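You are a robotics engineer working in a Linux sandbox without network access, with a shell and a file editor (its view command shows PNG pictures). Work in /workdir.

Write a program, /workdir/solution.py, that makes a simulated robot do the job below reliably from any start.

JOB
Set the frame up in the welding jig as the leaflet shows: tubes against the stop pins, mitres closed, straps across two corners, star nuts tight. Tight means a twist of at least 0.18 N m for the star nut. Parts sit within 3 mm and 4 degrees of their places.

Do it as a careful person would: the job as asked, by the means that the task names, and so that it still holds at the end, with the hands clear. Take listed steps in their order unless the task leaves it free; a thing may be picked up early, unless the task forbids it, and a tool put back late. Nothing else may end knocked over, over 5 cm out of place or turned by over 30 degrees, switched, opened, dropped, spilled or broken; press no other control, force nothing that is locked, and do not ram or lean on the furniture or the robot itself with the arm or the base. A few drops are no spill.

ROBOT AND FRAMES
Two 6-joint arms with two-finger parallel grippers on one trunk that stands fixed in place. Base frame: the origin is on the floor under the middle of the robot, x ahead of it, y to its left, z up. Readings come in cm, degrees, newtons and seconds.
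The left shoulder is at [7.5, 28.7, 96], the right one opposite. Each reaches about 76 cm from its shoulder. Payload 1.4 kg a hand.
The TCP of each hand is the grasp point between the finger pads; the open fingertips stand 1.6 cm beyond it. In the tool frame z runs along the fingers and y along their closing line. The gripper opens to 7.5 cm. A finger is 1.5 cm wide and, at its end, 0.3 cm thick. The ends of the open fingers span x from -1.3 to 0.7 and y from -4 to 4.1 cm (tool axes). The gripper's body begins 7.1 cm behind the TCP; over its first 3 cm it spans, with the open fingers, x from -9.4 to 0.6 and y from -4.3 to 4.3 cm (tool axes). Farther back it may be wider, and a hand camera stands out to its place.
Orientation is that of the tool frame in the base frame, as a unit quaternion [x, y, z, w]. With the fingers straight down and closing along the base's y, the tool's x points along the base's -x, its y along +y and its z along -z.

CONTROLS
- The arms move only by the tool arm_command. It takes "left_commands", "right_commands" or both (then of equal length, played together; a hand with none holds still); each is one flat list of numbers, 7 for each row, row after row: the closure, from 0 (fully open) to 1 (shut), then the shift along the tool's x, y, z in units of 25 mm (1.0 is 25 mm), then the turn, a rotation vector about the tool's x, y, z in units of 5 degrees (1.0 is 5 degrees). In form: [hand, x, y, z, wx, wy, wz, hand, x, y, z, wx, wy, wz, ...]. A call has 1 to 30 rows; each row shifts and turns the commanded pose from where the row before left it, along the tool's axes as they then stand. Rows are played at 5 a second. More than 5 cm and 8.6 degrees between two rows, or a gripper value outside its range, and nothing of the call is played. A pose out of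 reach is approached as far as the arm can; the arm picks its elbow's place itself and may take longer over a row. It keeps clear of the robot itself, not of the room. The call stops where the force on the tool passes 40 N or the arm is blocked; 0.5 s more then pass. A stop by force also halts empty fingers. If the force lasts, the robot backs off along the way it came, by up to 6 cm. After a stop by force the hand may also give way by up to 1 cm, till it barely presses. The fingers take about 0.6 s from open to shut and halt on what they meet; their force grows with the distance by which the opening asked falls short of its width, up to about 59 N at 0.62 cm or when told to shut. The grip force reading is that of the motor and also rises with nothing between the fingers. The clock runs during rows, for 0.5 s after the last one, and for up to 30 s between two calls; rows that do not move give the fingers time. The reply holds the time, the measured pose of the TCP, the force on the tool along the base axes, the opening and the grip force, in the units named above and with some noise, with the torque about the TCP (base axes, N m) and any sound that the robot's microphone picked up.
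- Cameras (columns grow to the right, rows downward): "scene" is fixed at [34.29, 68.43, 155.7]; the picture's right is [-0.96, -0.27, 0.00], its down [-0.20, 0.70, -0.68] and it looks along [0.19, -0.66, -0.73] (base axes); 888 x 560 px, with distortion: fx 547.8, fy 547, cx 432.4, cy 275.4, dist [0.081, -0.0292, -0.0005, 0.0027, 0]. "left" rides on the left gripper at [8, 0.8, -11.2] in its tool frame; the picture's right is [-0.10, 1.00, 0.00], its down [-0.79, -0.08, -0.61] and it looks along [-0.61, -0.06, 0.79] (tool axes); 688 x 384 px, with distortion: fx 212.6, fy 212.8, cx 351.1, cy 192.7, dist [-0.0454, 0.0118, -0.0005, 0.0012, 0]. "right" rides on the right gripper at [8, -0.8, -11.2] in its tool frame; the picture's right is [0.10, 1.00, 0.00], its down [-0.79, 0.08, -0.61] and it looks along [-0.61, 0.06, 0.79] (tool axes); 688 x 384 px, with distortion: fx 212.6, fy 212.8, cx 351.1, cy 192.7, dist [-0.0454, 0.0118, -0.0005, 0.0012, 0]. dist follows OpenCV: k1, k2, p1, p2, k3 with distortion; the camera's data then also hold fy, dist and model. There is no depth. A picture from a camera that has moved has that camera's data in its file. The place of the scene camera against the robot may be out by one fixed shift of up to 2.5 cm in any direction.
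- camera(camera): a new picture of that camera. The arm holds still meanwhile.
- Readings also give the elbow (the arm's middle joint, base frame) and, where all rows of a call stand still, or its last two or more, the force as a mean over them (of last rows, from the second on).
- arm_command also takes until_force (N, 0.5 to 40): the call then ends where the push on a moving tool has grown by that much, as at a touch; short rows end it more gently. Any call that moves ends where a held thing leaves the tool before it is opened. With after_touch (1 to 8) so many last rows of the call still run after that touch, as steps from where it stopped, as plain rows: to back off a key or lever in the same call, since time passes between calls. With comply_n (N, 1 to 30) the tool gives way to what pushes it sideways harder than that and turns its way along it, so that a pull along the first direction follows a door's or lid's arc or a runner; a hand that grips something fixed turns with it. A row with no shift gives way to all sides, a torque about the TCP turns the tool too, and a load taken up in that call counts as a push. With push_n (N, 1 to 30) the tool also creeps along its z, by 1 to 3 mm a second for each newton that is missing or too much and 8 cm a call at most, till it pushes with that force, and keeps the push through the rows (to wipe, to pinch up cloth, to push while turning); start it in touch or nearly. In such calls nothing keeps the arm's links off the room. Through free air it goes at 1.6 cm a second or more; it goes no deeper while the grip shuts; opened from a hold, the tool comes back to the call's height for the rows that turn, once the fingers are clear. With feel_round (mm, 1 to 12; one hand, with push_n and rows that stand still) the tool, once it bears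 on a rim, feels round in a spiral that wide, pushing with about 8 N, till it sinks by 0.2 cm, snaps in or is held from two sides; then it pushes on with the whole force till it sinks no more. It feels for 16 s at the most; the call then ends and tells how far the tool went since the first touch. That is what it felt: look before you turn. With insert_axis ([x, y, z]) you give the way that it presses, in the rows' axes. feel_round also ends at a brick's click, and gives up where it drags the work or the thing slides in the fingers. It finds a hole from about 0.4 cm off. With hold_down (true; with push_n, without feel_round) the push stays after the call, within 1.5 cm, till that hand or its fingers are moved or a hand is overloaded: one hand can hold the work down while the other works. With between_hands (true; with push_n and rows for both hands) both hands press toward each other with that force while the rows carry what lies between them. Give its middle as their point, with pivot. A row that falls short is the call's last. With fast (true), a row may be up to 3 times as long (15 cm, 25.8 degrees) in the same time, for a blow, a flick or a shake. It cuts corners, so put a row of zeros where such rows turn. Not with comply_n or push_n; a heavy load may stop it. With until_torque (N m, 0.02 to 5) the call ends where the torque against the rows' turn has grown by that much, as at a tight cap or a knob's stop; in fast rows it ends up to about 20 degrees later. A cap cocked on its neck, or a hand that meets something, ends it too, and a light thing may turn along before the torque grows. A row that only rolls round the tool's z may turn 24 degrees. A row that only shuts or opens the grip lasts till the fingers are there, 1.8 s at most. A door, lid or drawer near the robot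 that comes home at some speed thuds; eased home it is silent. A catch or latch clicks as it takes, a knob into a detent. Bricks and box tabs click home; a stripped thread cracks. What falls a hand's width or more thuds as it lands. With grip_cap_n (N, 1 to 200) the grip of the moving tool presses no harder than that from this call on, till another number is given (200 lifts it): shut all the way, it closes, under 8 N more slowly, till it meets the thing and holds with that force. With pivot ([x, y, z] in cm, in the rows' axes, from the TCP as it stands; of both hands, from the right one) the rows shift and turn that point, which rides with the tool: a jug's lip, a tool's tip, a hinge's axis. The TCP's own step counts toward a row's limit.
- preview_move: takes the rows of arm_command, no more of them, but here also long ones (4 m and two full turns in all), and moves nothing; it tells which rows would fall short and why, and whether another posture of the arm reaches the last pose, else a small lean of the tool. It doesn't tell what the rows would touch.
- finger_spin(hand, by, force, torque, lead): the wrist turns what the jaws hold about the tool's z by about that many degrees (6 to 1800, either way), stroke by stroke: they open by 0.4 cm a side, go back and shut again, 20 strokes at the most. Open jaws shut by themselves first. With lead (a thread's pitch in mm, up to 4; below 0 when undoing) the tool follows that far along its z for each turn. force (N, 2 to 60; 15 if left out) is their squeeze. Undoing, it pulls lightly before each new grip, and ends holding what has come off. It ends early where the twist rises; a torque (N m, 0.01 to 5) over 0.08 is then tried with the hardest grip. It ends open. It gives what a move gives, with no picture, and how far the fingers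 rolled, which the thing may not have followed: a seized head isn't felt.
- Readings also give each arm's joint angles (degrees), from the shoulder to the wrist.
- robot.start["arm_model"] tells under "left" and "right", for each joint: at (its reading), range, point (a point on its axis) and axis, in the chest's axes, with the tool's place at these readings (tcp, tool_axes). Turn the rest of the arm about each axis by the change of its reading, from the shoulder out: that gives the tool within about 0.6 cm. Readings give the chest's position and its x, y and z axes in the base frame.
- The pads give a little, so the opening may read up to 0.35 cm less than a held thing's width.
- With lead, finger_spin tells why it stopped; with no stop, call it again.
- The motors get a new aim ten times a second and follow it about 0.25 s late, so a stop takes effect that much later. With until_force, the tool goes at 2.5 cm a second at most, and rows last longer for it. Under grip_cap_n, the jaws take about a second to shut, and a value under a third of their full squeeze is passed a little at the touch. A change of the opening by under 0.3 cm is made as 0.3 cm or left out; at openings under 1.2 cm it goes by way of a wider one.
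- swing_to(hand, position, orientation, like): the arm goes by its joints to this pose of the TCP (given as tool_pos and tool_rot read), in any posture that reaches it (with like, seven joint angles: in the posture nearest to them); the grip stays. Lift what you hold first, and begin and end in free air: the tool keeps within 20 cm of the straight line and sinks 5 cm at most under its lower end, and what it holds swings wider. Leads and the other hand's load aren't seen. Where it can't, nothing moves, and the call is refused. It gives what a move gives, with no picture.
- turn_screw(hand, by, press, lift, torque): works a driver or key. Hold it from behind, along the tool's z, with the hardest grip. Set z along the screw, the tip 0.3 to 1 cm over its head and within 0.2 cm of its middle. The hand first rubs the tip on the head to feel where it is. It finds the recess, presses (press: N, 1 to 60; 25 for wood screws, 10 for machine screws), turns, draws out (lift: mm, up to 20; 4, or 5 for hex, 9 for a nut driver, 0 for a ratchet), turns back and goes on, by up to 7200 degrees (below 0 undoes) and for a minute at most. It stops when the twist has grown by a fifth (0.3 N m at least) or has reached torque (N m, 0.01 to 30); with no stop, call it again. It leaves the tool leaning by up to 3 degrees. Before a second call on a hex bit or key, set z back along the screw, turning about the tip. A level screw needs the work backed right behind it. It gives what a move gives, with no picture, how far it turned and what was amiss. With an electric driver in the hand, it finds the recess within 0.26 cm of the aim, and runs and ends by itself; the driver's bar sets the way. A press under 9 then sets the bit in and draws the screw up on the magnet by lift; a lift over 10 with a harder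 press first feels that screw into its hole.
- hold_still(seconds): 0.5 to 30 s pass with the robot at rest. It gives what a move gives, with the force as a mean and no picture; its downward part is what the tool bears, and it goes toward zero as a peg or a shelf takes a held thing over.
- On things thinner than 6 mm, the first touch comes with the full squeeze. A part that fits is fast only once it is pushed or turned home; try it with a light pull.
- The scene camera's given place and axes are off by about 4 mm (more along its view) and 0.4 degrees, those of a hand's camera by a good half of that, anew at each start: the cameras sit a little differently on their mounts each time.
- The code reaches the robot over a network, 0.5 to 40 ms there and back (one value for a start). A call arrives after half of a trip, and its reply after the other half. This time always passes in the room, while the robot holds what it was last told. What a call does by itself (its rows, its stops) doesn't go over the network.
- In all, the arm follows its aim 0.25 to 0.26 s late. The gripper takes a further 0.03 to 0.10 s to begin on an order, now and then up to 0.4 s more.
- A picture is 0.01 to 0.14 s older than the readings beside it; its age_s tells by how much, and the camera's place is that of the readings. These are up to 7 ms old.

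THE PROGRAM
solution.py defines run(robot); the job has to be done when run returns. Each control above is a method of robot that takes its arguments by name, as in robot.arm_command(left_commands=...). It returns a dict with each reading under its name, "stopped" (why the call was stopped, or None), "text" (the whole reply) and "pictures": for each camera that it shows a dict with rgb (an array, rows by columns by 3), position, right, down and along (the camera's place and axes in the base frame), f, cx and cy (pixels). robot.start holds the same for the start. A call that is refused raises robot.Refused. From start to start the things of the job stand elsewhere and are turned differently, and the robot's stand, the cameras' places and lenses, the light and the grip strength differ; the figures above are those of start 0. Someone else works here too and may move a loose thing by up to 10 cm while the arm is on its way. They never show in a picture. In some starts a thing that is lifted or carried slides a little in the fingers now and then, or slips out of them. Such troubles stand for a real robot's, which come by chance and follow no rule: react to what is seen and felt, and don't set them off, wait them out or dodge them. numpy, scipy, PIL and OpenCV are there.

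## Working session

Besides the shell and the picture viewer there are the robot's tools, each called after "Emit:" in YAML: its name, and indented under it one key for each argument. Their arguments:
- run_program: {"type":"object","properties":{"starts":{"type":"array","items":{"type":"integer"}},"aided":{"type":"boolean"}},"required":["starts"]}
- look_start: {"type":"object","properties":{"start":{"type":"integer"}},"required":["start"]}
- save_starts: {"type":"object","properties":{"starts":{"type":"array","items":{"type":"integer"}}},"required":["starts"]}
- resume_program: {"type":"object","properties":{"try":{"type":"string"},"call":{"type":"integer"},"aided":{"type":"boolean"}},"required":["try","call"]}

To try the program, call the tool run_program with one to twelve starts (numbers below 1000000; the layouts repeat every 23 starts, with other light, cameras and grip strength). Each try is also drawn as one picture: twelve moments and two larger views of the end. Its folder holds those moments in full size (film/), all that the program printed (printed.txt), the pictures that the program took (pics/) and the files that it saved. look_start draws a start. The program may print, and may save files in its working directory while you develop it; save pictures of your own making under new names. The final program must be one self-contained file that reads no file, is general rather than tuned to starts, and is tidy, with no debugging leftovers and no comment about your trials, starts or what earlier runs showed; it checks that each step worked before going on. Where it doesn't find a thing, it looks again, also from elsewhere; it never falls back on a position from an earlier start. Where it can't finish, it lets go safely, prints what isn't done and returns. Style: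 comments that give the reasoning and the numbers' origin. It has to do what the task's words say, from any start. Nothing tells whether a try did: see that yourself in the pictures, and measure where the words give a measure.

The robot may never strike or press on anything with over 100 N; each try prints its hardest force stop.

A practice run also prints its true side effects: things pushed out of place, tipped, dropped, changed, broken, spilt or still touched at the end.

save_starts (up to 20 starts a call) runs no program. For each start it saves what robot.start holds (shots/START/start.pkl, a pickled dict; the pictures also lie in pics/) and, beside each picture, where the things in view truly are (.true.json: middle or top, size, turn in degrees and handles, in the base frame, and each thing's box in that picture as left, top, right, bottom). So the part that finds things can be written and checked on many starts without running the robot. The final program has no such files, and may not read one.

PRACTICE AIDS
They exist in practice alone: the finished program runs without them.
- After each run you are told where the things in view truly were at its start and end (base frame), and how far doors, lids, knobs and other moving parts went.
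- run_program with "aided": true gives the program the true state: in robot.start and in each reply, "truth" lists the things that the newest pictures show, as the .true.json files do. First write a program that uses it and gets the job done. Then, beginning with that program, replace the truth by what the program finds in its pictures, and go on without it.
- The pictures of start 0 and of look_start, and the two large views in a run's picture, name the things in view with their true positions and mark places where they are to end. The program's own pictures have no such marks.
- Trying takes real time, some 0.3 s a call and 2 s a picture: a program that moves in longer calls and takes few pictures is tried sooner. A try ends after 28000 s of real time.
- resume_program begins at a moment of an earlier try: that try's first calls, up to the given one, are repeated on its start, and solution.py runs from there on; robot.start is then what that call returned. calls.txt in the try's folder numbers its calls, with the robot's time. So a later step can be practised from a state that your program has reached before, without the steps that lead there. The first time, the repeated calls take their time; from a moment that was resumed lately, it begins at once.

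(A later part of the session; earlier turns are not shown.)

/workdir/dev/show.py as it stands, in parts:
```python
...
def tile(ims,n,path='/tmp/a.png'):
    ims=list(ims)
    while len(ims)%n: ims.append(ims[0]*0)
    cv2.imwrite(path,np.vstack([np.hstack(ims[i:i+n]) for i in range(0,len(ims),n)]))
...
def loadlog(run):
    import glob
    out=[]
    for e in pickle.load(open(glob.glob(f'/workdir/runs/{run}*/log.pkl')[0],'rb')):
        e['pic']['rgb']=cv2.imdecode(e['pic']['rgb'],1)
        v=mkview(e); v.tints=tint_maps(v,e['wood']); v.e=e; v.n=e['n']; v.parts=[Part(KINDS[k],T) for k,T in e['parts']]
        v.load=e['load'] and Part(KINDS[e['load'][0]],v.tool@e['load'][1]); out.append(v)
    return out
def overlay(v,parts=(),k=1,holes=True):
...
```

```bash
cd /workdir; for d in runs/035*; do echo == $d; grep -E "^(LEG|Trouble|END|RECOVER|TIGHTEN|Traceback|   stroke|   picked|[A-Za-z]*Error)" $d/printed.txt | cut -c1-170; done
```

```text
== runs/035_start0
   picked out; missing [] [38 90s cpu19]
LEG [38 90s cpu19] R stop pin p-5 t0 [  6.2  -34.25   3.72] lean4 j10 r1.4 [-7.5 -7.5  3.8] lean5 j11 r2.2 stop pin at (-7.5, -7.5)
LEG [62 142s cpu20] R stop pin p-15 t0 [  6.04 -29.03   3.68] lean14 j9 r2.2 [-7.5  7.5  3.8] lean15 j9 r1.4 stop pin at (-7.5, 7.5)
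LEG [87 180s cpu20] R stop pin p40 t0 [  6.51 -39.46   3.24] lean40 j38 r2.2 [-2.5 12.5  3.8] lean40 j10 r1.4 stop pin at (-2.5, 12.5)
Trouble: the stop pin is not where it should be
RECOVER [89 186s cpu20]
   picked out; missing [] [98 199s cpu21]
LEG [98 199s cpu21] R stop pin p40 t0 [  6.32 -39.48   3.72] lean38 j36 r2.2 [-2.5 12.5  3.8] lean40 j10 r1.4 stop pin at (-2.5, 12.5)
LEG [120 230s cpu22] R stop pin p45 t0 [ 15.68 -14.63   3.24] lean45 j12 r2.2 [ 2.5 12.5  3.8] lean45 j9 r1.0 stop pin at (2.5, 12.5)
Trouble: the stop pin is not where it should be
RECOVER [122 234s cpu22]
   picked out; missing [] [132 257s cpu23]
LEG [132 257s cpu29] R stop pin p100 t0 [ 12.14 -20.68   1.22] lean32 j12 r1.0 [-24.58 -46.05   1.24] lean10 j38 r2.2 None
Trouble: the stop pin is not where it should be
RECOVER [150 292s cpu30]
   picked out; missing ['stop pin'] [159 306s cpu30]
   picked out; missing ['stop pin'] [165 314s cpu31]
   picked out; missing ['stop pin'] [177 333s cpu32]
   picked out; missing ['stop pin'] [207 404s cpu38]
   picked out; missing ['stop pin'] [216 433s cpu39]
   picked out; missing ['stop pin'] [227 469s cpu40]
   picked out; missing ['stop pin'] [241 498s cpu41]
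   picked out; missing ['stop pin'] [272 571s cpu47]
Trouble: a stop pin was not found
RECOVER [272 571s cpu47]
   picked out; missing ['stop pin'] [281 585s cpu48]
   picked out; missing ['stop pin'] [287 592s cpu48]
   picked out; missing ['stop pin'] [299 616s cpu50]
   picked out; missing ['stop pin'] [329 695s cpu55]
   picked out; missing ['stop pin'] [338 724s cpu56]
   picked out; missing ['stop pin'] [347 749s cpu57]
   picked out; missing ['stop pin'] [364 793s cpu59]
   picked out; missing ['stop pin'] [396 877s cpu65]
Trouble: a stop pin was not found
RECOVER [396 877s cpu65]
   picked out; missing ['stop pin'] [405 890s cpu65]
   picked out; missing ['stop pin'] [411 897s cpu65]
   picked out; missing ['stop pin'] [423 919s cpu67]
   picked out; missing ['stop pin'] [452 993s cpu73]
   picked out; missing ['stop pin'] [459 1020s cpu74]
   picked out; missing ['stop pin'] [467 1044s cpu75]
   picked out; missing ['stop pin'] [486 1104s cpu76]
   picked out; missing ['stop pin'] [517 1185s cpu82]
Trouble: a stop pin was not found
RECOVER [517 1185s cpu82]
   picked out; missing ['stop pin'] [529 1220s cpu83]
   picked out; missing ['stop pin'] [536 1235s cpu83]
   picked out; missing ['stop pin'] [553 1283s cpu85]
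   picked out; missing ['stop pin'] [585 1366s cpu91]
   picked out; missing ['stop pin'] [595 1397s cpu92]
   picked out; missing ['stop pin'] [604 1429s cpu93]
   picked out; missing ['stop pin'] [619 1461s cpu94]
   picked out; missing ['stop pin'] [651 1546s cpu100]
Trouble: a stop pin was not found
RECOVER [651 1546s cpu100]
   picked out; missing ['stop pin'] [660 1562s cpu101]
   picked out; missing ['stop pin'] [666 1570s cpu102]
   picked out; missing ['stop pin'] [678 1591s cpu103]
   picked out; missing ['stop pin'] [709 1677s cpu109]
   picked out; missing ['stop pin'] [717 1702s cpu110]
   picked out; missing ['stop pin'] [727 1730s cpu111]
   picked out; missing ['stop pin'] [742 1765s cpu112]
   picked out; missing ['stop pin'] [773 1847s cpu118]
Trouble: a stop pin was not found
RECOVER [773 1847s cpu118]
   picked out; missing ['stop pin'] [782 1868s cpu119]
   picked out; missing ['stop pin'] [788 1878s cpu119]
   picked out; missing ['stop pin'] [800 1901s cpu121]
   picked out; missing ['stop pin'] [831 1977s cpu127]
   picked out; missing ['stop pin'] [839 2001s cpu128]
   picked out; missing ['stop pin'] [847 2026s cpu129]
   picked out; missing ['stop pin'] [865 2082s cpu130]
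   picked out; missing ['stop pin'] [895 2151s cpu136]
Trouble: a stop pin was not found
RECOVER [895 2151s cpu136]
   picked out; missing ['stop pin'] [904 2170s cpu137]
   picked out; missing ['stop pin'] [910 2185s cpu138]
   picked out; missing ['stop pin'] [923 2214s cpu139]
   picked out; missing ['stop pin'] [953 2292s cpu145]
   picked out; missing ['stop pin'] [961 2314s cpu146]
   picked out; missing ['stop pin'] [970 2342s cpu147]
   picked out; missing ['stop pin'] [989 2398s cpu148]
   picked out; missing ['stop pin'] [1019 2471s cpu154]
Trouble: a stop pin was not found
RECOVER [1019 2471s cpu154]
   picked out; missing ['stop pin'] [1028 2488s cpu154]
   picked out; missing ['stop pin'] [1034 2501s cpu155]
   picked out; missing ['stop pin'] [1046 2528s cpu156]
   picked out; missing ['stop pin'] [1077 2607s cpu163]
   picked out; missing ['stop pin'] [1086 2636s cpu164]
   picked out; missing ['stop pin'] [1095 2667s cpu164]
   picked out; missing ['stop pin'] [1111 2708s cpu166]
   picked out; missing ['stop pin'] [1141 2779s cpu170]
Trouble: a stop pin was not found
RECOVER [1141 2779s cpu170]
   picked out; missing ['stop pin'] [1151 2802s cpu171]
   picked out; missing ['stop pin'] [1158 2818s cpu171]
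   picked out; missing ['stop pin'] [1172 2852s cpu172]
   picked out; missing ['stop pin'] [1203 2936s cpu177]
   picked out; missing ['stop pin'] [1212 2964s cpu178]
   picked out; missing ['stop pin'] [1221 2990s cpu179]
   picked out; missing ['stop pin'] [1237 3033s cpu181]
   picked out; missing ['stop pin'] [1269 3116s cpu186]
Trouble: a stop pin was not found
RECOVER [1269 3116s cpu186]
   picked out; missing ['stop pin'] [1278 3130s cpu187]
   picked out; missing ['stop pin'] [1284 3139s cpu187]
   picked out; missing ['stop pin'] [1296 3166s cpu189]
   picked out; missing ['stop pin'] [1325 3240s cpu194]
   picked out; missing ['stop pin'] [1334 3270s cpu195]
   picked out; missing ['stop pin'] [1343 3299s cpu196]
   picked out; missing ['stop pin'] [1363 3362s cpu197]
   picked out; missing ['stop pin'] [1394 3440s cpu203]
Trouble: a stop pin was not found
RECOVER [1394 3440s cpu203]
   picked out; missing ['stop pin'] [1403 3456s cpu203]
   picked out; missing ['stop pin'] [1409 3466s cpu204]
   picked out; missing ['stop pin'] [1422 3493s cpu206]
   picked out; missing ['stop pin'] [1452 3566s cpu212]
   picked out; missing ['stop pin'] [1461 3595s cpu212]
   picked out; missing ['stop pin'] [1470 3620s cpu213]
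   picked out; missing ['stop pin'] [1487 3664s cpu215]
   picked out; missing ['stop pin'] [1517 3744s cpu220]
Trouble: a stop pin was not found
RECOVER [1517 3744s cpu220]
   picked out; missing ['stop pin'] [1526 3757s cpu221]
   picked out; missing ['stop pin'] [1532 3764s cpu221]
   picked out; missing ['stop pin'] [1544 3791s cpu222]
   picked out; missing ['stop pin'] [1573 3860s cpu226]
   picked out; missing ['stop pin'] [1582 3883s cpu226]
   picked out; missing ['stop pin'] [1591 3904s cpu227]
   picked out; missing ['stop pin'] [1606 3940s cpu228]
   picked out; missing ['stop pin'] [1638 4017s cpu231]
Trouble: a stop pin was not found
END [1639 4024s cpu231] troubles 15 undone ['stop pin at (2.5, 12.5)', 'left tube', 'near tube', 'far tube', 'right tube', 'left strap', 'right strap', 'left star nut', '
== runs/035_start1
   picked out; missing [] [38 92s cpu19]
LEG [38 92s cpu19] R stop pin p0 t0 [ -0.07 -45.87   3.14] lean0 j22 r2.2 [-7.5 -7.5  3.8] lean0 j12 r2.2 stop pin at (-7.5, -7.5)
LEG [54 130s cpu20] R stop pin p25 t0 [  8.92 -35.41   3.52] lean22 j17 r1.4 [-7.5  7.5  3.8] lean25 j10 r2.2 stop pin at (-7.5, 7.5)
Trouble: the stop pin does not come to rest where it should
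RECOVER [105 196s cpu20]
Trouble: there is no spot to put the stop pin down
RECOVER [105 196s cpu21]
Trouble: there is no spot to put the stop pin down
RECOVER [105 196s cpu21]
Trouble: there is no spot to put the stop pin down
RECOVER [105 196s cpu22]
Trouble: there is no spot to put the stop pin down
RECOVER [105 196s cpu22]
Trouble: there is no spot to put the stop pin down
RECOVER [105 196s cpu23]
Trouble: there is no spot to put the stop pin down
RECOVER [105 196s cpu23]
Trouble: there is no spot to put the stop pin down
RECOVER [105 196s cpu23]
Trouble: there is no spot to put the stop pin down
RECOVER [105 196s cpu24]
Trouble: there is no spot to put the stop pin down
RECOVER [105 196s cpu24]
Trouble: there is no spot to put the stop pin down
RECOVER [105 196s cpu25]
Trouble: there is no spot to put the stop pin down
RECOVER [105 196s cpu26]
Trouble: there is no spot to put the stop pin down
RECOVER [105 196s cpu26]
Trouble: there is no spot to put the stop pin down
RECOVER [105 196s cpu27]
Trouble: there is no spot to put the stop pin down
Traceback (most recent call last):
Traceback (most recent call last):
== runs/035_start17
   picked out; missing ['long tube'] [38 87s cpu18]
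   picked out; missing ['long tube'] [65 164s cpu21]
LEG [65 164s cpu22] R stop pin p20 t0 [  3.58 -45.3    3.32] lean18 j17 r2.2 [-7.5 -7.5  3.8] lean20 j10 r2.2 stop pin at (-7.5, -7.5)
LEG [115 236s cpu25] L stop pin p30 t0 [ 13.21 -18.39   3.21] lean30 j9 r2.2 [ 2.5 12.5  3.8] lean30 j56 r2.2 stop pin at (2.5, 12.5)
LEG [135 274s cpu28] L stop pin p45 t0 [ 18.84 -23.83   3.2 ] lean45 j5 r2.2 [-2.5 12.5  3.8] lean45 j27 r1.4 stop pin at (-2.5, 12.5)
LEG [157 309s cpu31] R stop pin p25 t0 [ 14.71 -39.75   3.2 ] lean25 j10 r2.2 [ -7.5  -12.5    3.76] lean25 j21 r1.4 None
Trouble: the stop pin is not where it should be
RECOVER [160 321s cpu31]
   picked out; missing ['long tube'] [169 337s cpu32]
   picked out; missing ['long tube'] [175 349s cpu33]
   picked out; missing ['long tube'] [187 371s cpu35]
   picked out; missing ['long tube'] [217 441s cpu40]
LEG [217 441s cpu43] R stop pin p-45 t0 [ 18.87 -35.57   1.22] lean44 j13 r2.2 [ -7.5  -12.5    3.76] lean45 j16 r1.0 None
LEG [243 491s cpu44] L stop pin p0 t0 [ -7.37 -12.5    3.75] lean0 j32 r1.4 [-7.5  7.5  3.8] lean0 j52 r1.4 stop pin at (-7.5, 7.5)
LEG [268 532s cpu46] L short tube p0 t0 [-7.15 40.17  1.01] lean0 j17 r2.2 [ 0.   10.25  3.6 ] lean0 j31 r0.2 left tube
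   picked out; missing [] [298 585s cpu48]
LEG [298 585s cpu50] L long tube p0 t0 [ 2.85 28.49  1.01] lean0 j23 r2.2 [-5.25  0.    3.6 ] lean0 j13 r1.0 near tube
Trouble: no way was found to bring a long tube to its place
RECOVER [322 615s cpu53]
   picked out; missing [] [332 640s cpu53]
Trouble: no way was found to bring a long tube to its place
RECOVER [332 640s cpu56]
   picked out; missing [] [341 662s cpu56]
Trouble: no way was found to bring a long tube to its place
RECOVER [341 662s cpu58]
   picked out; missing [] [350 680s cpu59]
Trouble: no way was found to bring a long tube to its place
RECOVER [350 680s cpu61]
   picked out; missing [] [361 710s cpu61]
Trouble: no way was found to bring a long tube to its place
RECOVER [361 710s cpu64]
   picked out; missing [] [371 732s cpu64]
Trouble: no way was found to bring a long tube to its place
RECOVER [371 732s cpu66]
   picked out; missing [] [383 765s cpu67]
Trouble: no way was found to bring a long tube to its place
RECOVER [383 765s cpu69]
   picked out; missing [] [394 794s cpu70]
Trouble: no way was found to bring a long tube to its place
RECOVER [394 794s cpu72]
   picked out; missing [] [404 816s cpu72]
Trouble: no way was found to bring a long tube to its place
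RECOVER [404 816s cpu74]
   picked out; missing [] [414 838s cpu75]
Trouble: no way was found to bring a long tube to its place
RECOVER [414 838s cpu77]
   picked out; missing [] [424 859s cpu78]
Trouble: no way was found to bring a long tube to its place
RECOVER [424 859s cpu80]
   picked out; missing [] [435 888s cpu80]
Trouble: no way was found to bring a long tube to its place
RECOVER [435 888s cpu82]
   picked out; missing [] [446 915s cpu83]
Trouble: no way was found to bring a long tube to its place
RECOVER [446 915s cpu85]
   picked out; missing [] [456 935s cpu86]
Trouble: no way was found to bring a long tube to its place
END [458 945s cpu87] troubles 15 undone ['far tube', 'right tube', 'left strap', 'right strap', 'left star nut', 'right star nut']
== runs/035_start2
   picked out; missing ['long tube'] [39 86s cpu18]
   picked out; missing ['long tube'] [64 158s cpu21]
LEG [64 158s cpu23] R stop pin p0 t0 [  2.83 -48.67   3.19] lean0 j14 r2.2 [-7.5 -7.5  3.8] lean0 j10 r2.2 stop pin at (-7.5, -7.5)
LEG [85 196s cpu26] R stop pin p40 t0 [ 10.07 -40.4    3.19] lean40 j16 r2.2 [-7.5  7.5  3.8] lean40 j9 r2.2 stop pin at (-7.5, 7.5)
LEG [190 326s cpu30] L stop pin p40 t0 [ 16.22 -16.06   3.21] lean40 j8 r1.4 [ 2.5 12.5  3.8] lean40 j45 r1.4 stop pin at (2.5, 12.5)
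LEG [210 365s cpu32] R stop pin p115 t0 [ 14.77 -30.11   1.21] lean29 j11 r2.2 [-18.55 -32.34   1.24] lean25 j24 r2.2 None
LEG [228 399s cpu33] L stop pin p-45 t0 [-18.38 -32.26   1.23] lean45 j31 r2.2 [-2.5 12.5  3.8] lean45 j36 r1.4 stop pin at (-2.5, 12.5)
LEG [249 442s cpu35] L short tube p0 t0 [-6.47 37.76  1.  ] lean0 j29 r2.2 [ 0.   10.25  3.6 ] lean0 j29 r0.2 left tube
   picked out; missing [] [275 488s cpu37]
LEG [275 488s cpu39] L long tube p0 t0 [ 4.53 33.41  1.01] lean0 j17 r2.2 [-5.25  0.    3.6 ] lean0 j48 r1.0 near tube
Trouble: no way was found to bring a long tube to its place
RECOVER [294 519s cpu41]
   picked out; missing [] [304 543s cpu42]
Trouble: no way was found to bring a long tube to its place
RECOVER [304 543s cpu44]
   picked out; missing [] [315 572s cpu44]
Trouble: no way was found to bring a long tube to its place
RECOVER [315 572s cpu46]
   picked out; missing ['long tube'] [326 600s cpu47]
   picked out; missing ['long tube'] [334 624s cpu48]
   picked out; missing ['long tube'] [348 657s cpu50]
   picked out; missing [] [379 739s cpu56]
LEG [379 739s cpu58] L long tube p-10 t-9 [14.47 32.94  1.01] lean14 j4 r2.2 [-17.97 -20.35   1.  ] lean13 j15 r2.2 None
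LEG [399 784s cpu58] L long tube p0 t0 [-18.03 -20.33   1.  ] lean0 j37 r2.2 [5.25 0.   3.6 ] lean0 j19 r2.2 far tube
LEG [421 811s cpu59] L long tube p0 t0 [ 5.23 -0.17  3.6 ] lean0 j19 r2.2 [5.25 0.   3.6 ] lean0 j19 r2.2 far tube
LEG [436 826s cpu59] L short tube p20 t0 [-1.17 17.61  1.02] lean20 j56 r0.6 [  0.   -10.25   3.6 ] lean20 j32 r1.0 right tube
LEG [466 866s cpu61] L strap p10 t0 [ -8.03 -21.23   0.48] lean10 j18 r2.2 [-2.5  7.5  5.1] lean10 j46 r0.6 left strap
LEG [484 893s cpu61] R strap p30 t0 [ -0.77 -26.06   0.49] lean30 j39 r2.2 [ 2.5 -7.5  5.1] lean30 j11 r0.6 right strap
LEG [512 946s cpu63] L star nut p-5 t0 [-10.62 -30.43   1.08] lean5 j9 r2.2 [-2.5   7.5   7.38] lean5 j26 r1.4 left star nut
LEG [539 988s cpu63] R star nut p30 t0 [ -8.62 -40.17   1.04] lean30 j34 r2.2 [ 2.5  -7.5   7.38] lean30 j10 r1.4 right star nut
TIGHTEN [557 1019s cpu64]
   stroke left 168.0 0.0
Trouble: the left arm refused a move: row 1 steps farther than a row can; nothing moved
RECOVER [618 1230s cpu65]
   picked out; missing [] [627 1246s cpu65]
TIGHTEN [627 1246s cpu65]
   stroke left 168.0 0.0
TIGHTEN [639 1263s cpu66]
   stroke left 168.0 0.0
END [704 1477s cpu67] troubles 4 undone []
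== runs/035_start6
   picked out; missing [] [41 94s cpu19]
LEG [41 94s cpu23] R stop pin p30 t0 [ 17.2  -29.33   3.03] lean30 j8 r2.2 [-7.5 -7.5  3.8] lean30 j15 r2.2 stop pin at (-7.5, -7.5)
LEG [70 153s cpu31] R stop pin p45 t0 [ 19.46 -20.81   2.92] lean43 j7 r1.0 [ -7.5  -12.5    3.76] lean45 j39 r1.4 None
Trouble: the stop pin is not where it should be
RECOVER [72 165s cpu31]
   picked out; missing [] [83 194s cpu32]
LEG [83 194s cpu39] L stop pin p-90 t0 [ 20.14 -12.89   1.23] lean45 j20 r2.2 [-13.46 -25.44   1.24] lean0 j14 r2.2 None
Trouble: the fingers stand 0.0 cm apart, which does not fit a stop pin
RECOVER [89 217s cpu39]
   picked out; missing [] [101 251s cpu40]
LEG [101 251s cpu47] R stop pin p115 t0 [ 16.42 -20.69   1.19] lean38 j11 r1.0 [-13.46 -25.44   1.24] lean25 j38 r2.2 None
LEG [124 300s cpu52] L stop pin p-45 t0 [-13.15 -25.31   1.24] lean45 j47 r2.2 [-7.5  7.5  3.8] lean45 j40 r1.0 stop pin at (-7.5, 7.5)
LEG [151 354s cpu58] R stop pin p105 t0 [ 14.33 -17.25   1.21] lean33 j10 r1.4 [-13.46 -25.44   1.24] lean15 j42 r2.2 None
LEG [170 394s cpu61] L stop pin p-40 t0 [-13.32 -25.25   1.23] lean50 j43 r2.2 [ 2.5 12.5  3.8] lean40 j13 r2.2 stop pin at (2.5, 12.5)
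Trouble: the left arm was stopped in row 30 (left hand): the held thing left the tool; the commanded pose is now the measured one
RECOVER [182 426s cpu61]
   picked out; missing [] [194 463s cpu62]
Trouble: no way was found to bring a stop pin to its place
RECOVER [194 463s cpu66]
   picked out; missing [] [204 485s cpu67]
Trouble: no way was found to bring a stop pin to its place
RECOVER [204 485s cpu71]
   picked out; missing [] [216 520s cpu72]
Trouble: no way was found to bring a stop pin to its place
RECOVER [216 520s cpu76]
   picked out; missing [] [227 549s cpu77]
Trouble: no way was found to bring a stop pin to its place
RECOVER [227 549s cpu81]
   picked out; missing [] [238 580s cpu81]
Trouble: no way was found to bring a stop pin to its place
RECOVER [238 580s cpu86]
   picked out; missing [] [247 602s cpu86]
Trouble: no way was found to bring a stop pin to its place
RECOVER [247 602s cpu90]
   picked out; missing [] [258 634s cpu91]
Trouble: no way was found to bring a stop pin to its place
RECOVER [258 634s cpu95]
   picked out; missing [] [270 672s cpu96]
Trouble: no way was found to bring a stop pin to its place
RECOVER [270 672s cpu100]
   picked out; missing [] [279 689s cpu101]
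Trouble: no way was found to bring a stop pin to its place
RECOVER [279 689s cpu105]
   picked out; missing [] [288 705s cpu106]
Trouble: no way was found to bring a stop pin to its place
RECOVER [288 705s cpu110]
   picked out; missing [] [298 730s cpu111]
Trouble: no way was found to bring a stop pin to its place
RECOVER [298 730s cpu115]
   picked out; missing [] [308 753s cpu116]
Trouble: no way was found to bring a stop pin to its place
END [309 764s cpu120] troubles 15 undone ['stop pin at (2.5, 12.5)', 'stop pin at (-2.5, 12.5)', 'left tube', 'near tube', 'far tube', 'right tube', 'left strap', 'right 
== runs/035_start8
   picked out; missing [] [38 91s cpu18]
LEG [38 91s cpu21] R stop pin p35 t0 [ 14.82 -43.39   3.22] lean35 j10 r2.2 [-7.5  7.5  3.8] lean35 j14 r2.2 stop pin at (-7.5, 7.5)
LEG [56 134s cpu24] R stop pin p40 t0 [ 18.43 -32.64   3.21] lean40 j7 r2.2 [-7.5 -7.5  3.8] lean40 j48 r2.2 stop pin at (-7.5, -7.5)
LEG [80 170s cpu29] L stop pin p-45 t0 [  0.39 -23.71   1.23] lean52 j7 r0.2 [-2.5 12.5  3.8] lean45 j30 r1.4 stop pin at (-2.5, 12.5)
LEG [121 238s cpu32] R stop pin p90 t0 [  2.27 -19.33   1.25] lean45 j48 r0.6 [-23.65 -20.54   1.24] lean0 j49 r2.2 None
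Trouble: the fingers stand 0.0 cm apart, which does not fit a stop pin
RECOVER [129 258s cpu32]
   picked out; missing [] [138 278s cpu33]
LEG [138 278s cpu36] R stop pin p-90 t0 [  3.78 -19.25   1.24] lean45 j47 r1.0 [-23.65 -20.54   1.24] lean0 j31 r2.2 None
Trouble: the fingers stand 0.0 cm apart, which does not fit a stop pin
RECOVER [147 299s cpu36]
   picked out; missing [] [157 324s cpu37]
LEG [157 324s cpu41] R stop pin p-90 t0 [  5.41 -19.21   1.24] lean45 j45 r1.0 [-23.65 -20.54   1.24] lean0 j31 r2.2 None
Trouble: the fingers stand 0.0 cm apart, which does not fit a stop pin
RECOVER [163 338s cpu41]
   picked out; missing [] [172 356s cpu42]
LEG [172 356s cpu45] R stop pin p90 t0 [  6.86 -18.93   1.23] lean45 j14 r1.4 [-23.65 -20.54   1.24] lean0 j49 r2.2 None
Trouble: the fingers do not get down beside the stop pin
RECOVER [179 372s cpu45]
   picked out; missing [] [191 405s cpu45]
LEG [191 405s cpu48] R stop pin p90 t0 [  7.98 -18.51   1.23] lean45 j16 r1.4 [-23.65 -20.54   1.24] lean0 j49 r2.2 None
Trouble: the stop pin is not where it should be
RECOVER [212 447s cpu49]
   picked out; missing ['stop pin'] [223 473s cpu49]
   picked out; missing ['stop pin'] [230 489s cpu50]
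   picked out; missing ['stop pin'] [245 525s cpu51]
   picked out; missing ['stop pin'] [276 605s cpu57]
   picked out; missing ['stop pin'] [284 633s cpu58]
   picked out; missing ['stop pin'] [292 655s cpu58]
   picked out; missing ['stop pin'] [307 698s cpu60]
   picked out; missing ['stop pin'] [341 785s cpu66]
Trouble: a stop pin was not found
RECOVER [341 785s cpu66]
   picked out; missing ['stop pin'] [352 814s cpu67]
   picked out; missing ['stop pin'] [360 839s cpu67]
   picked out; missing ['stop pin'] [374 880s cpu69]
   picked out; missing ['stop pin'] [405 958s cpu75]
   picked out; missing ['stop pin'] [414 986s cpu75]
   picked out; missing ['stop pin'] [423 1011s cpu76]
   picked out; missing ['stop pin'] [437 1047s cpu78]
   picked out; missing ['stop pin'] [466 1120s cpu84]
Trouble: a stop pin was not found
RECOVER [466 1120s cpu84]
   picked out; missing ['stop pin'] [475 1136s cpu84]
   picked out; missing ['stop pin'] [481 1145s cpu85]
   picked out; missing ['stop pin'] [493 1168s cpu86]
   picked out; missing ['stop pin'] [523 1253s cpu92]
   picked out; missing ['stop pin'] [531 1279s cpu93]
   picked out; missing ['stop pin'] [540 1304s cpu93]
   picked out; missing ['stop pin'] [556 1349s cpu95]
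   picked out; missing ['stop pin'] [585 1416s cpu101]
Trouble: a stop pin was not found
RECOVER [585 1416s cpu101]
   picked out; missing ['stop pin'] [594 1433s cpu101]
   picked out; missing ['stop pin'] [600 1441s cpu102]
   picked out; missing ['stop pin'] [612 1465s cpu103]
   picked out; missing ['stop pin'] [643 1542s cpu109]
   picked out; missing ['stop pin'] [651 1566s cpu110]
   picked out; missing ['stop pin'] [660 1591s cpu110]
   picked out; missing ['stop pin'] [675 1628s cpu112]
   picked out; missing ['stop pin'] [706 1709s cpu118]
Trouble: a stop pin was not found
RECOVER [706 1709s cpu118]
   picked out; missing ['stop pin'] [715 1726s cpu119]
   picked out; missing ['stop pin'] [721 1736s cpu119]
   picked out; missing ['stop pin'] [733 1763s cpu121]
   picked out; missing ['stop pin'] [762 1834s cpu127]
   picked out; missing ['stop pin'] [771 1861s cpu127]
   picked out; missing ['stop pin'] [780 1890s cpu128]
   picked out; missing ['stop pin'] [796 1933s cpu130]
   picked out; missing ['stop pin'] [827 2015s cpu136]
Trouble: a stop pin was not found
RECOVER [827 2015s cpu136]
   picked out; missing ['stop pin'] [836 2030s cpu136]
   picked out; missing ['stop pin'] [842 2042s cpu137]
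   picked out; missing ['stop pin'] [854 2063s cpu138]
   picked out; missing ['stop pin'] [884 2137s cpu144]
   picked out; missing ['stop pin'] [894 2168s cpu145]
   picked out; missing ['stop pin'] [901 2189s cpu145]
   picked out; missing ['stop pin'] [916 2229s cpu147]
   picked out; missing ['stop pin'] [946 2302s cpu153]
Trouble: a stop pin was not found
RECOVER [946 2302s cpu153]
   picked out; missing ['stop pin'] [957 2330s cpu154]
   picked out; missing ['stop pin'] [965 2353s cpu154]
   picked out; missing ['stop pin'] [981 2397s cpu156]
   picked out; missing ['stop pin'] [1011 2474s cpu162]
   picked out; missing ['stop pin'] [1019 2500s cpu162]
   picked out; missing ['stop pin'] [1027 2519s cpu163]
   picked out; missing ['stop pin'] [1043 2558s cpu165]
   picked out; missing ['stop pin'] [1073 2633s cpu171]
Trouble: a stop pin was not found
RECOVER [1073 2633s cpu171]
   picked out; missing ['stop pin'] [1082 2656s cpu171]
   picked out; missing ['stop pin'] [1088 2663s cpu172]
   picked out; missing ['stop pin'] [1100 2685s cpu173]
   picked out; missing ['stop pin'] [1129 2757s cpu178]
   picked out; missing ['stop pin'] [1138 2780s cpu179]
   picked out; missing ['stop pin'] [1146 2799s cpu179]
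   picked out; missing ['stop pin'] [1160 2832s cpu181]
   picked out; missing ['stop pin'] [1190 2906s cpu187]
Trouble: a stop pin was not found
RECOVER [1190 2906s cpu187]
   picked out; missing ['stop pin'] [1199 2922s cpu187]
   picked out; missing ['stop pin'] [1205 2934s cpu188]
   picked out; missing ['stop pin'] [1218 2967s cpu189]
   picked out; missing ['stop pin'] [1247 3042s cpu195]
   picked out; missing ['stop pin'] [1256 3073s cpu195]
   picked out; missing ['stop pin'] [1265 3100s cpu196]
   picked out; missing ['stop pin'] [1283 3153s cpu198]
   picked out; missing ['stop pin'] [1313 3229s cpu203]
Trouble: a stop pin was not found
RECOVER [1313 3229s cpu203]
   picked out; missing ['stop pin'] [1322 3248s cpu204]
   picked out; missing ['stop pin'] [1329 3264s cpu204]
   picked out; missing ['stop pin'] [1345 3308s cpu206]
   picked out; missing ['stop pin'] [1374 3380s cpu212]
   picked out; missing ['stop pin'] [1383 3410s cpu213]
   picked out; missing ['stop pin'] [1392 3438s cpu213]
   picked out; missing ['stop pin'] [1407 3476s cpu215]
   picked out; missing ['stop pin'] [1436 3544s cpu221]
Trouble: a stop pin was not found
END [1437 3552s cpu221] troubles 15 undone ['stop pin at (2.5, 12.5)', 'left tube', 'near tube', 'far tube', 'right tube', 'left strap', 'right strap', 'left star nut', '
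```

```bash
cd /workdir; sed -n '/^LEG \[87 /,/^RECOVER \[150/p' runs/035_start0/printed.txt | grep -v review | cut -c1-150; cd dev; cat > s6.py <<'E'
from show import *
import sys
L={v.n:v for v in loadlog(sys.argv[1])}
ns=[n for n in L if int(sys.argv[2])<=n<=int(sys.argv[3])] if sys.argv[2].isdigit() and len(sys.argv)==4 else [int(x) for x in sys.argv[2].split(',')]
tile([overlay(L[n],L[n].parts+([L[n].load] if L[n].load else []),1,False) for n in ns[:8]],2)
E
python3 s6.py 035_start0 89,100,122,134,150,152
```

```text
LEG [87 180s cpu20] R stop pin p40 t0 [  6.51 -39.46   3.24] lean40 j38 r2.2 [-2.5 12.5  3.8] lean40 j10 r1.4 stop pin at (-2.5, 12.5)
   sight stop pin [-0.3   0.08 -0.01  0.   -0.   -0.  ] -0.14 0.46 0.17 38
Trouble: the stop pin is not where it should be
RECOVER [89 186s cpu20]
   picked out; missing [] [98 199s cpu21]
LEG [98 199s cpu21] R stop pin p40 t0 [  6.32 -39.48   3.72] lean38 j36 r2.2 [-2.5 12.5  3.8] lean40 j10 r1.4 stop pin at (-2.5, 12.5)
   sight stop pin [-0.01  0.04 -0.    0.   -0.01 -0.  ] -0.02 0.52 0.48 51
   at grip [-0.01  0.    0.18 -0.08  0.05  0.08]
   gripped [-0.    0.    0.17 -0.    0.04  0.11] 2.4 59.4
   lifted [ 0.03 -0.08 -0.08  0.02 -0.23 -0.16]
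   inspect [-0.09  0.01 -0.01 -0.04 -0.22  0.03] 0.49 0.43 46 2.4
       true-belief [-0.05  0.1   0.03] tilt 0 vs 2
   inspect [-0.08  0.01 -0.01 -0.07 -0.19  0.06] 0.43 0.43 45 2.39
       true-belief [ 0.01 -0.01  0.02] tilt 2 vs 0
   [114] above tip [-0.04  0.18  2.44] rot [ 0.21 -0.04 -0.01] F [-1.4 -0.2 -1.4] M [ 0.01  0.02 -0.01] open 2.39 
   [115] peck tip [-0.06  0.04  1.24] rot [ 0.05  0.05 -0.04] F [-1.6 -1.6 -1.2] M [0.04 0.   0.  ] open 2.39 
   [116] seat tip [-0.05  0.09  0.03] rot [-0.    0.04  0.07] F [-1.  -1.6 -0.6] M [-0.03  0.01 -0.01] open 2.39 
   sight stop pin [ 0.01 -0.07 -0.    0.01 -0.01 -0.  ] -0.0 0.57 0.5 52
LEG [120 230s cpu22] R stop pin p45 t0 [ 15.68 -14.63   3.24] lean45 j12 r2.2 [ 2.5 12.5  3.8] lean45 j9 r1.0 stop pin at (2.5, 12.5)
   sight stop pin [-0.1  -0.17  0.   -0.   -0.    0.  ] 0.0 0.04 0.03 72
Trouble: the stop pin is not where it should be
RECOVER [122 234s cpu22]
   picked out; missing [] [132 257s cpu23]
LEG [132 257s cpu29] R stop pin p100 t0 [ 12.14 -20.68   1.22] lean32 j12 r1.0 [-24.58 -46.05   1.24] lean10 j38 r2.2 None
   sight stop pin [ 0.06  0.05 -0.    0.01 -0.01  0.56] -0.01 0.6 0.55 81
   at grip [-0.01 -0.14 -0.13 -0.17  0.15 -0.06]
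   gripped [-0.03 -0.14 -0.31 -0.19 -0.04 -0.08] 2.38 59.0
   lifted [-0.09 -0.08 -0.13  0.09 -0.27 -0.05]
   inspect [0.18 0.   0.06 0.01 0.03 0.04] 0.5 0.36 58 2.38
       true-belief [ 0.05  0.   -0.07] tilt 90 vs 90
   inspect [ 0.21 -0.    0.09 -0.01 -0.08 -0.06] 0.57 0.43 60 2.38
       true-belief [ 0.03  0.01 -0.09] tilt 91 vs 90
   [145] low tip [ 0.05 -0.    0.52] rot [ 0.2  -0.06  0.11] F [ 0.5 -0.3 -0.7] M [0.   0.   0.03] open 2.38 
   [146] seat tip [-0.13  0.08 -0.36] rot [ 0.03  0.13 -0.04] F [-0.5  1.1 -1.5] M [-0.02 -0.03 -0.01] open 2.38 
   sight stop pin [-0.1   0.04  0.   -0.    0.    0.18] 0.01 0.18 0.09 85
Trouble: the stop pin is not where it should be
RECOVER [150 292s cpu30]bash:  6732 Killed                     python3 s6.py 035_start0 89,100,122,134,150,152
```

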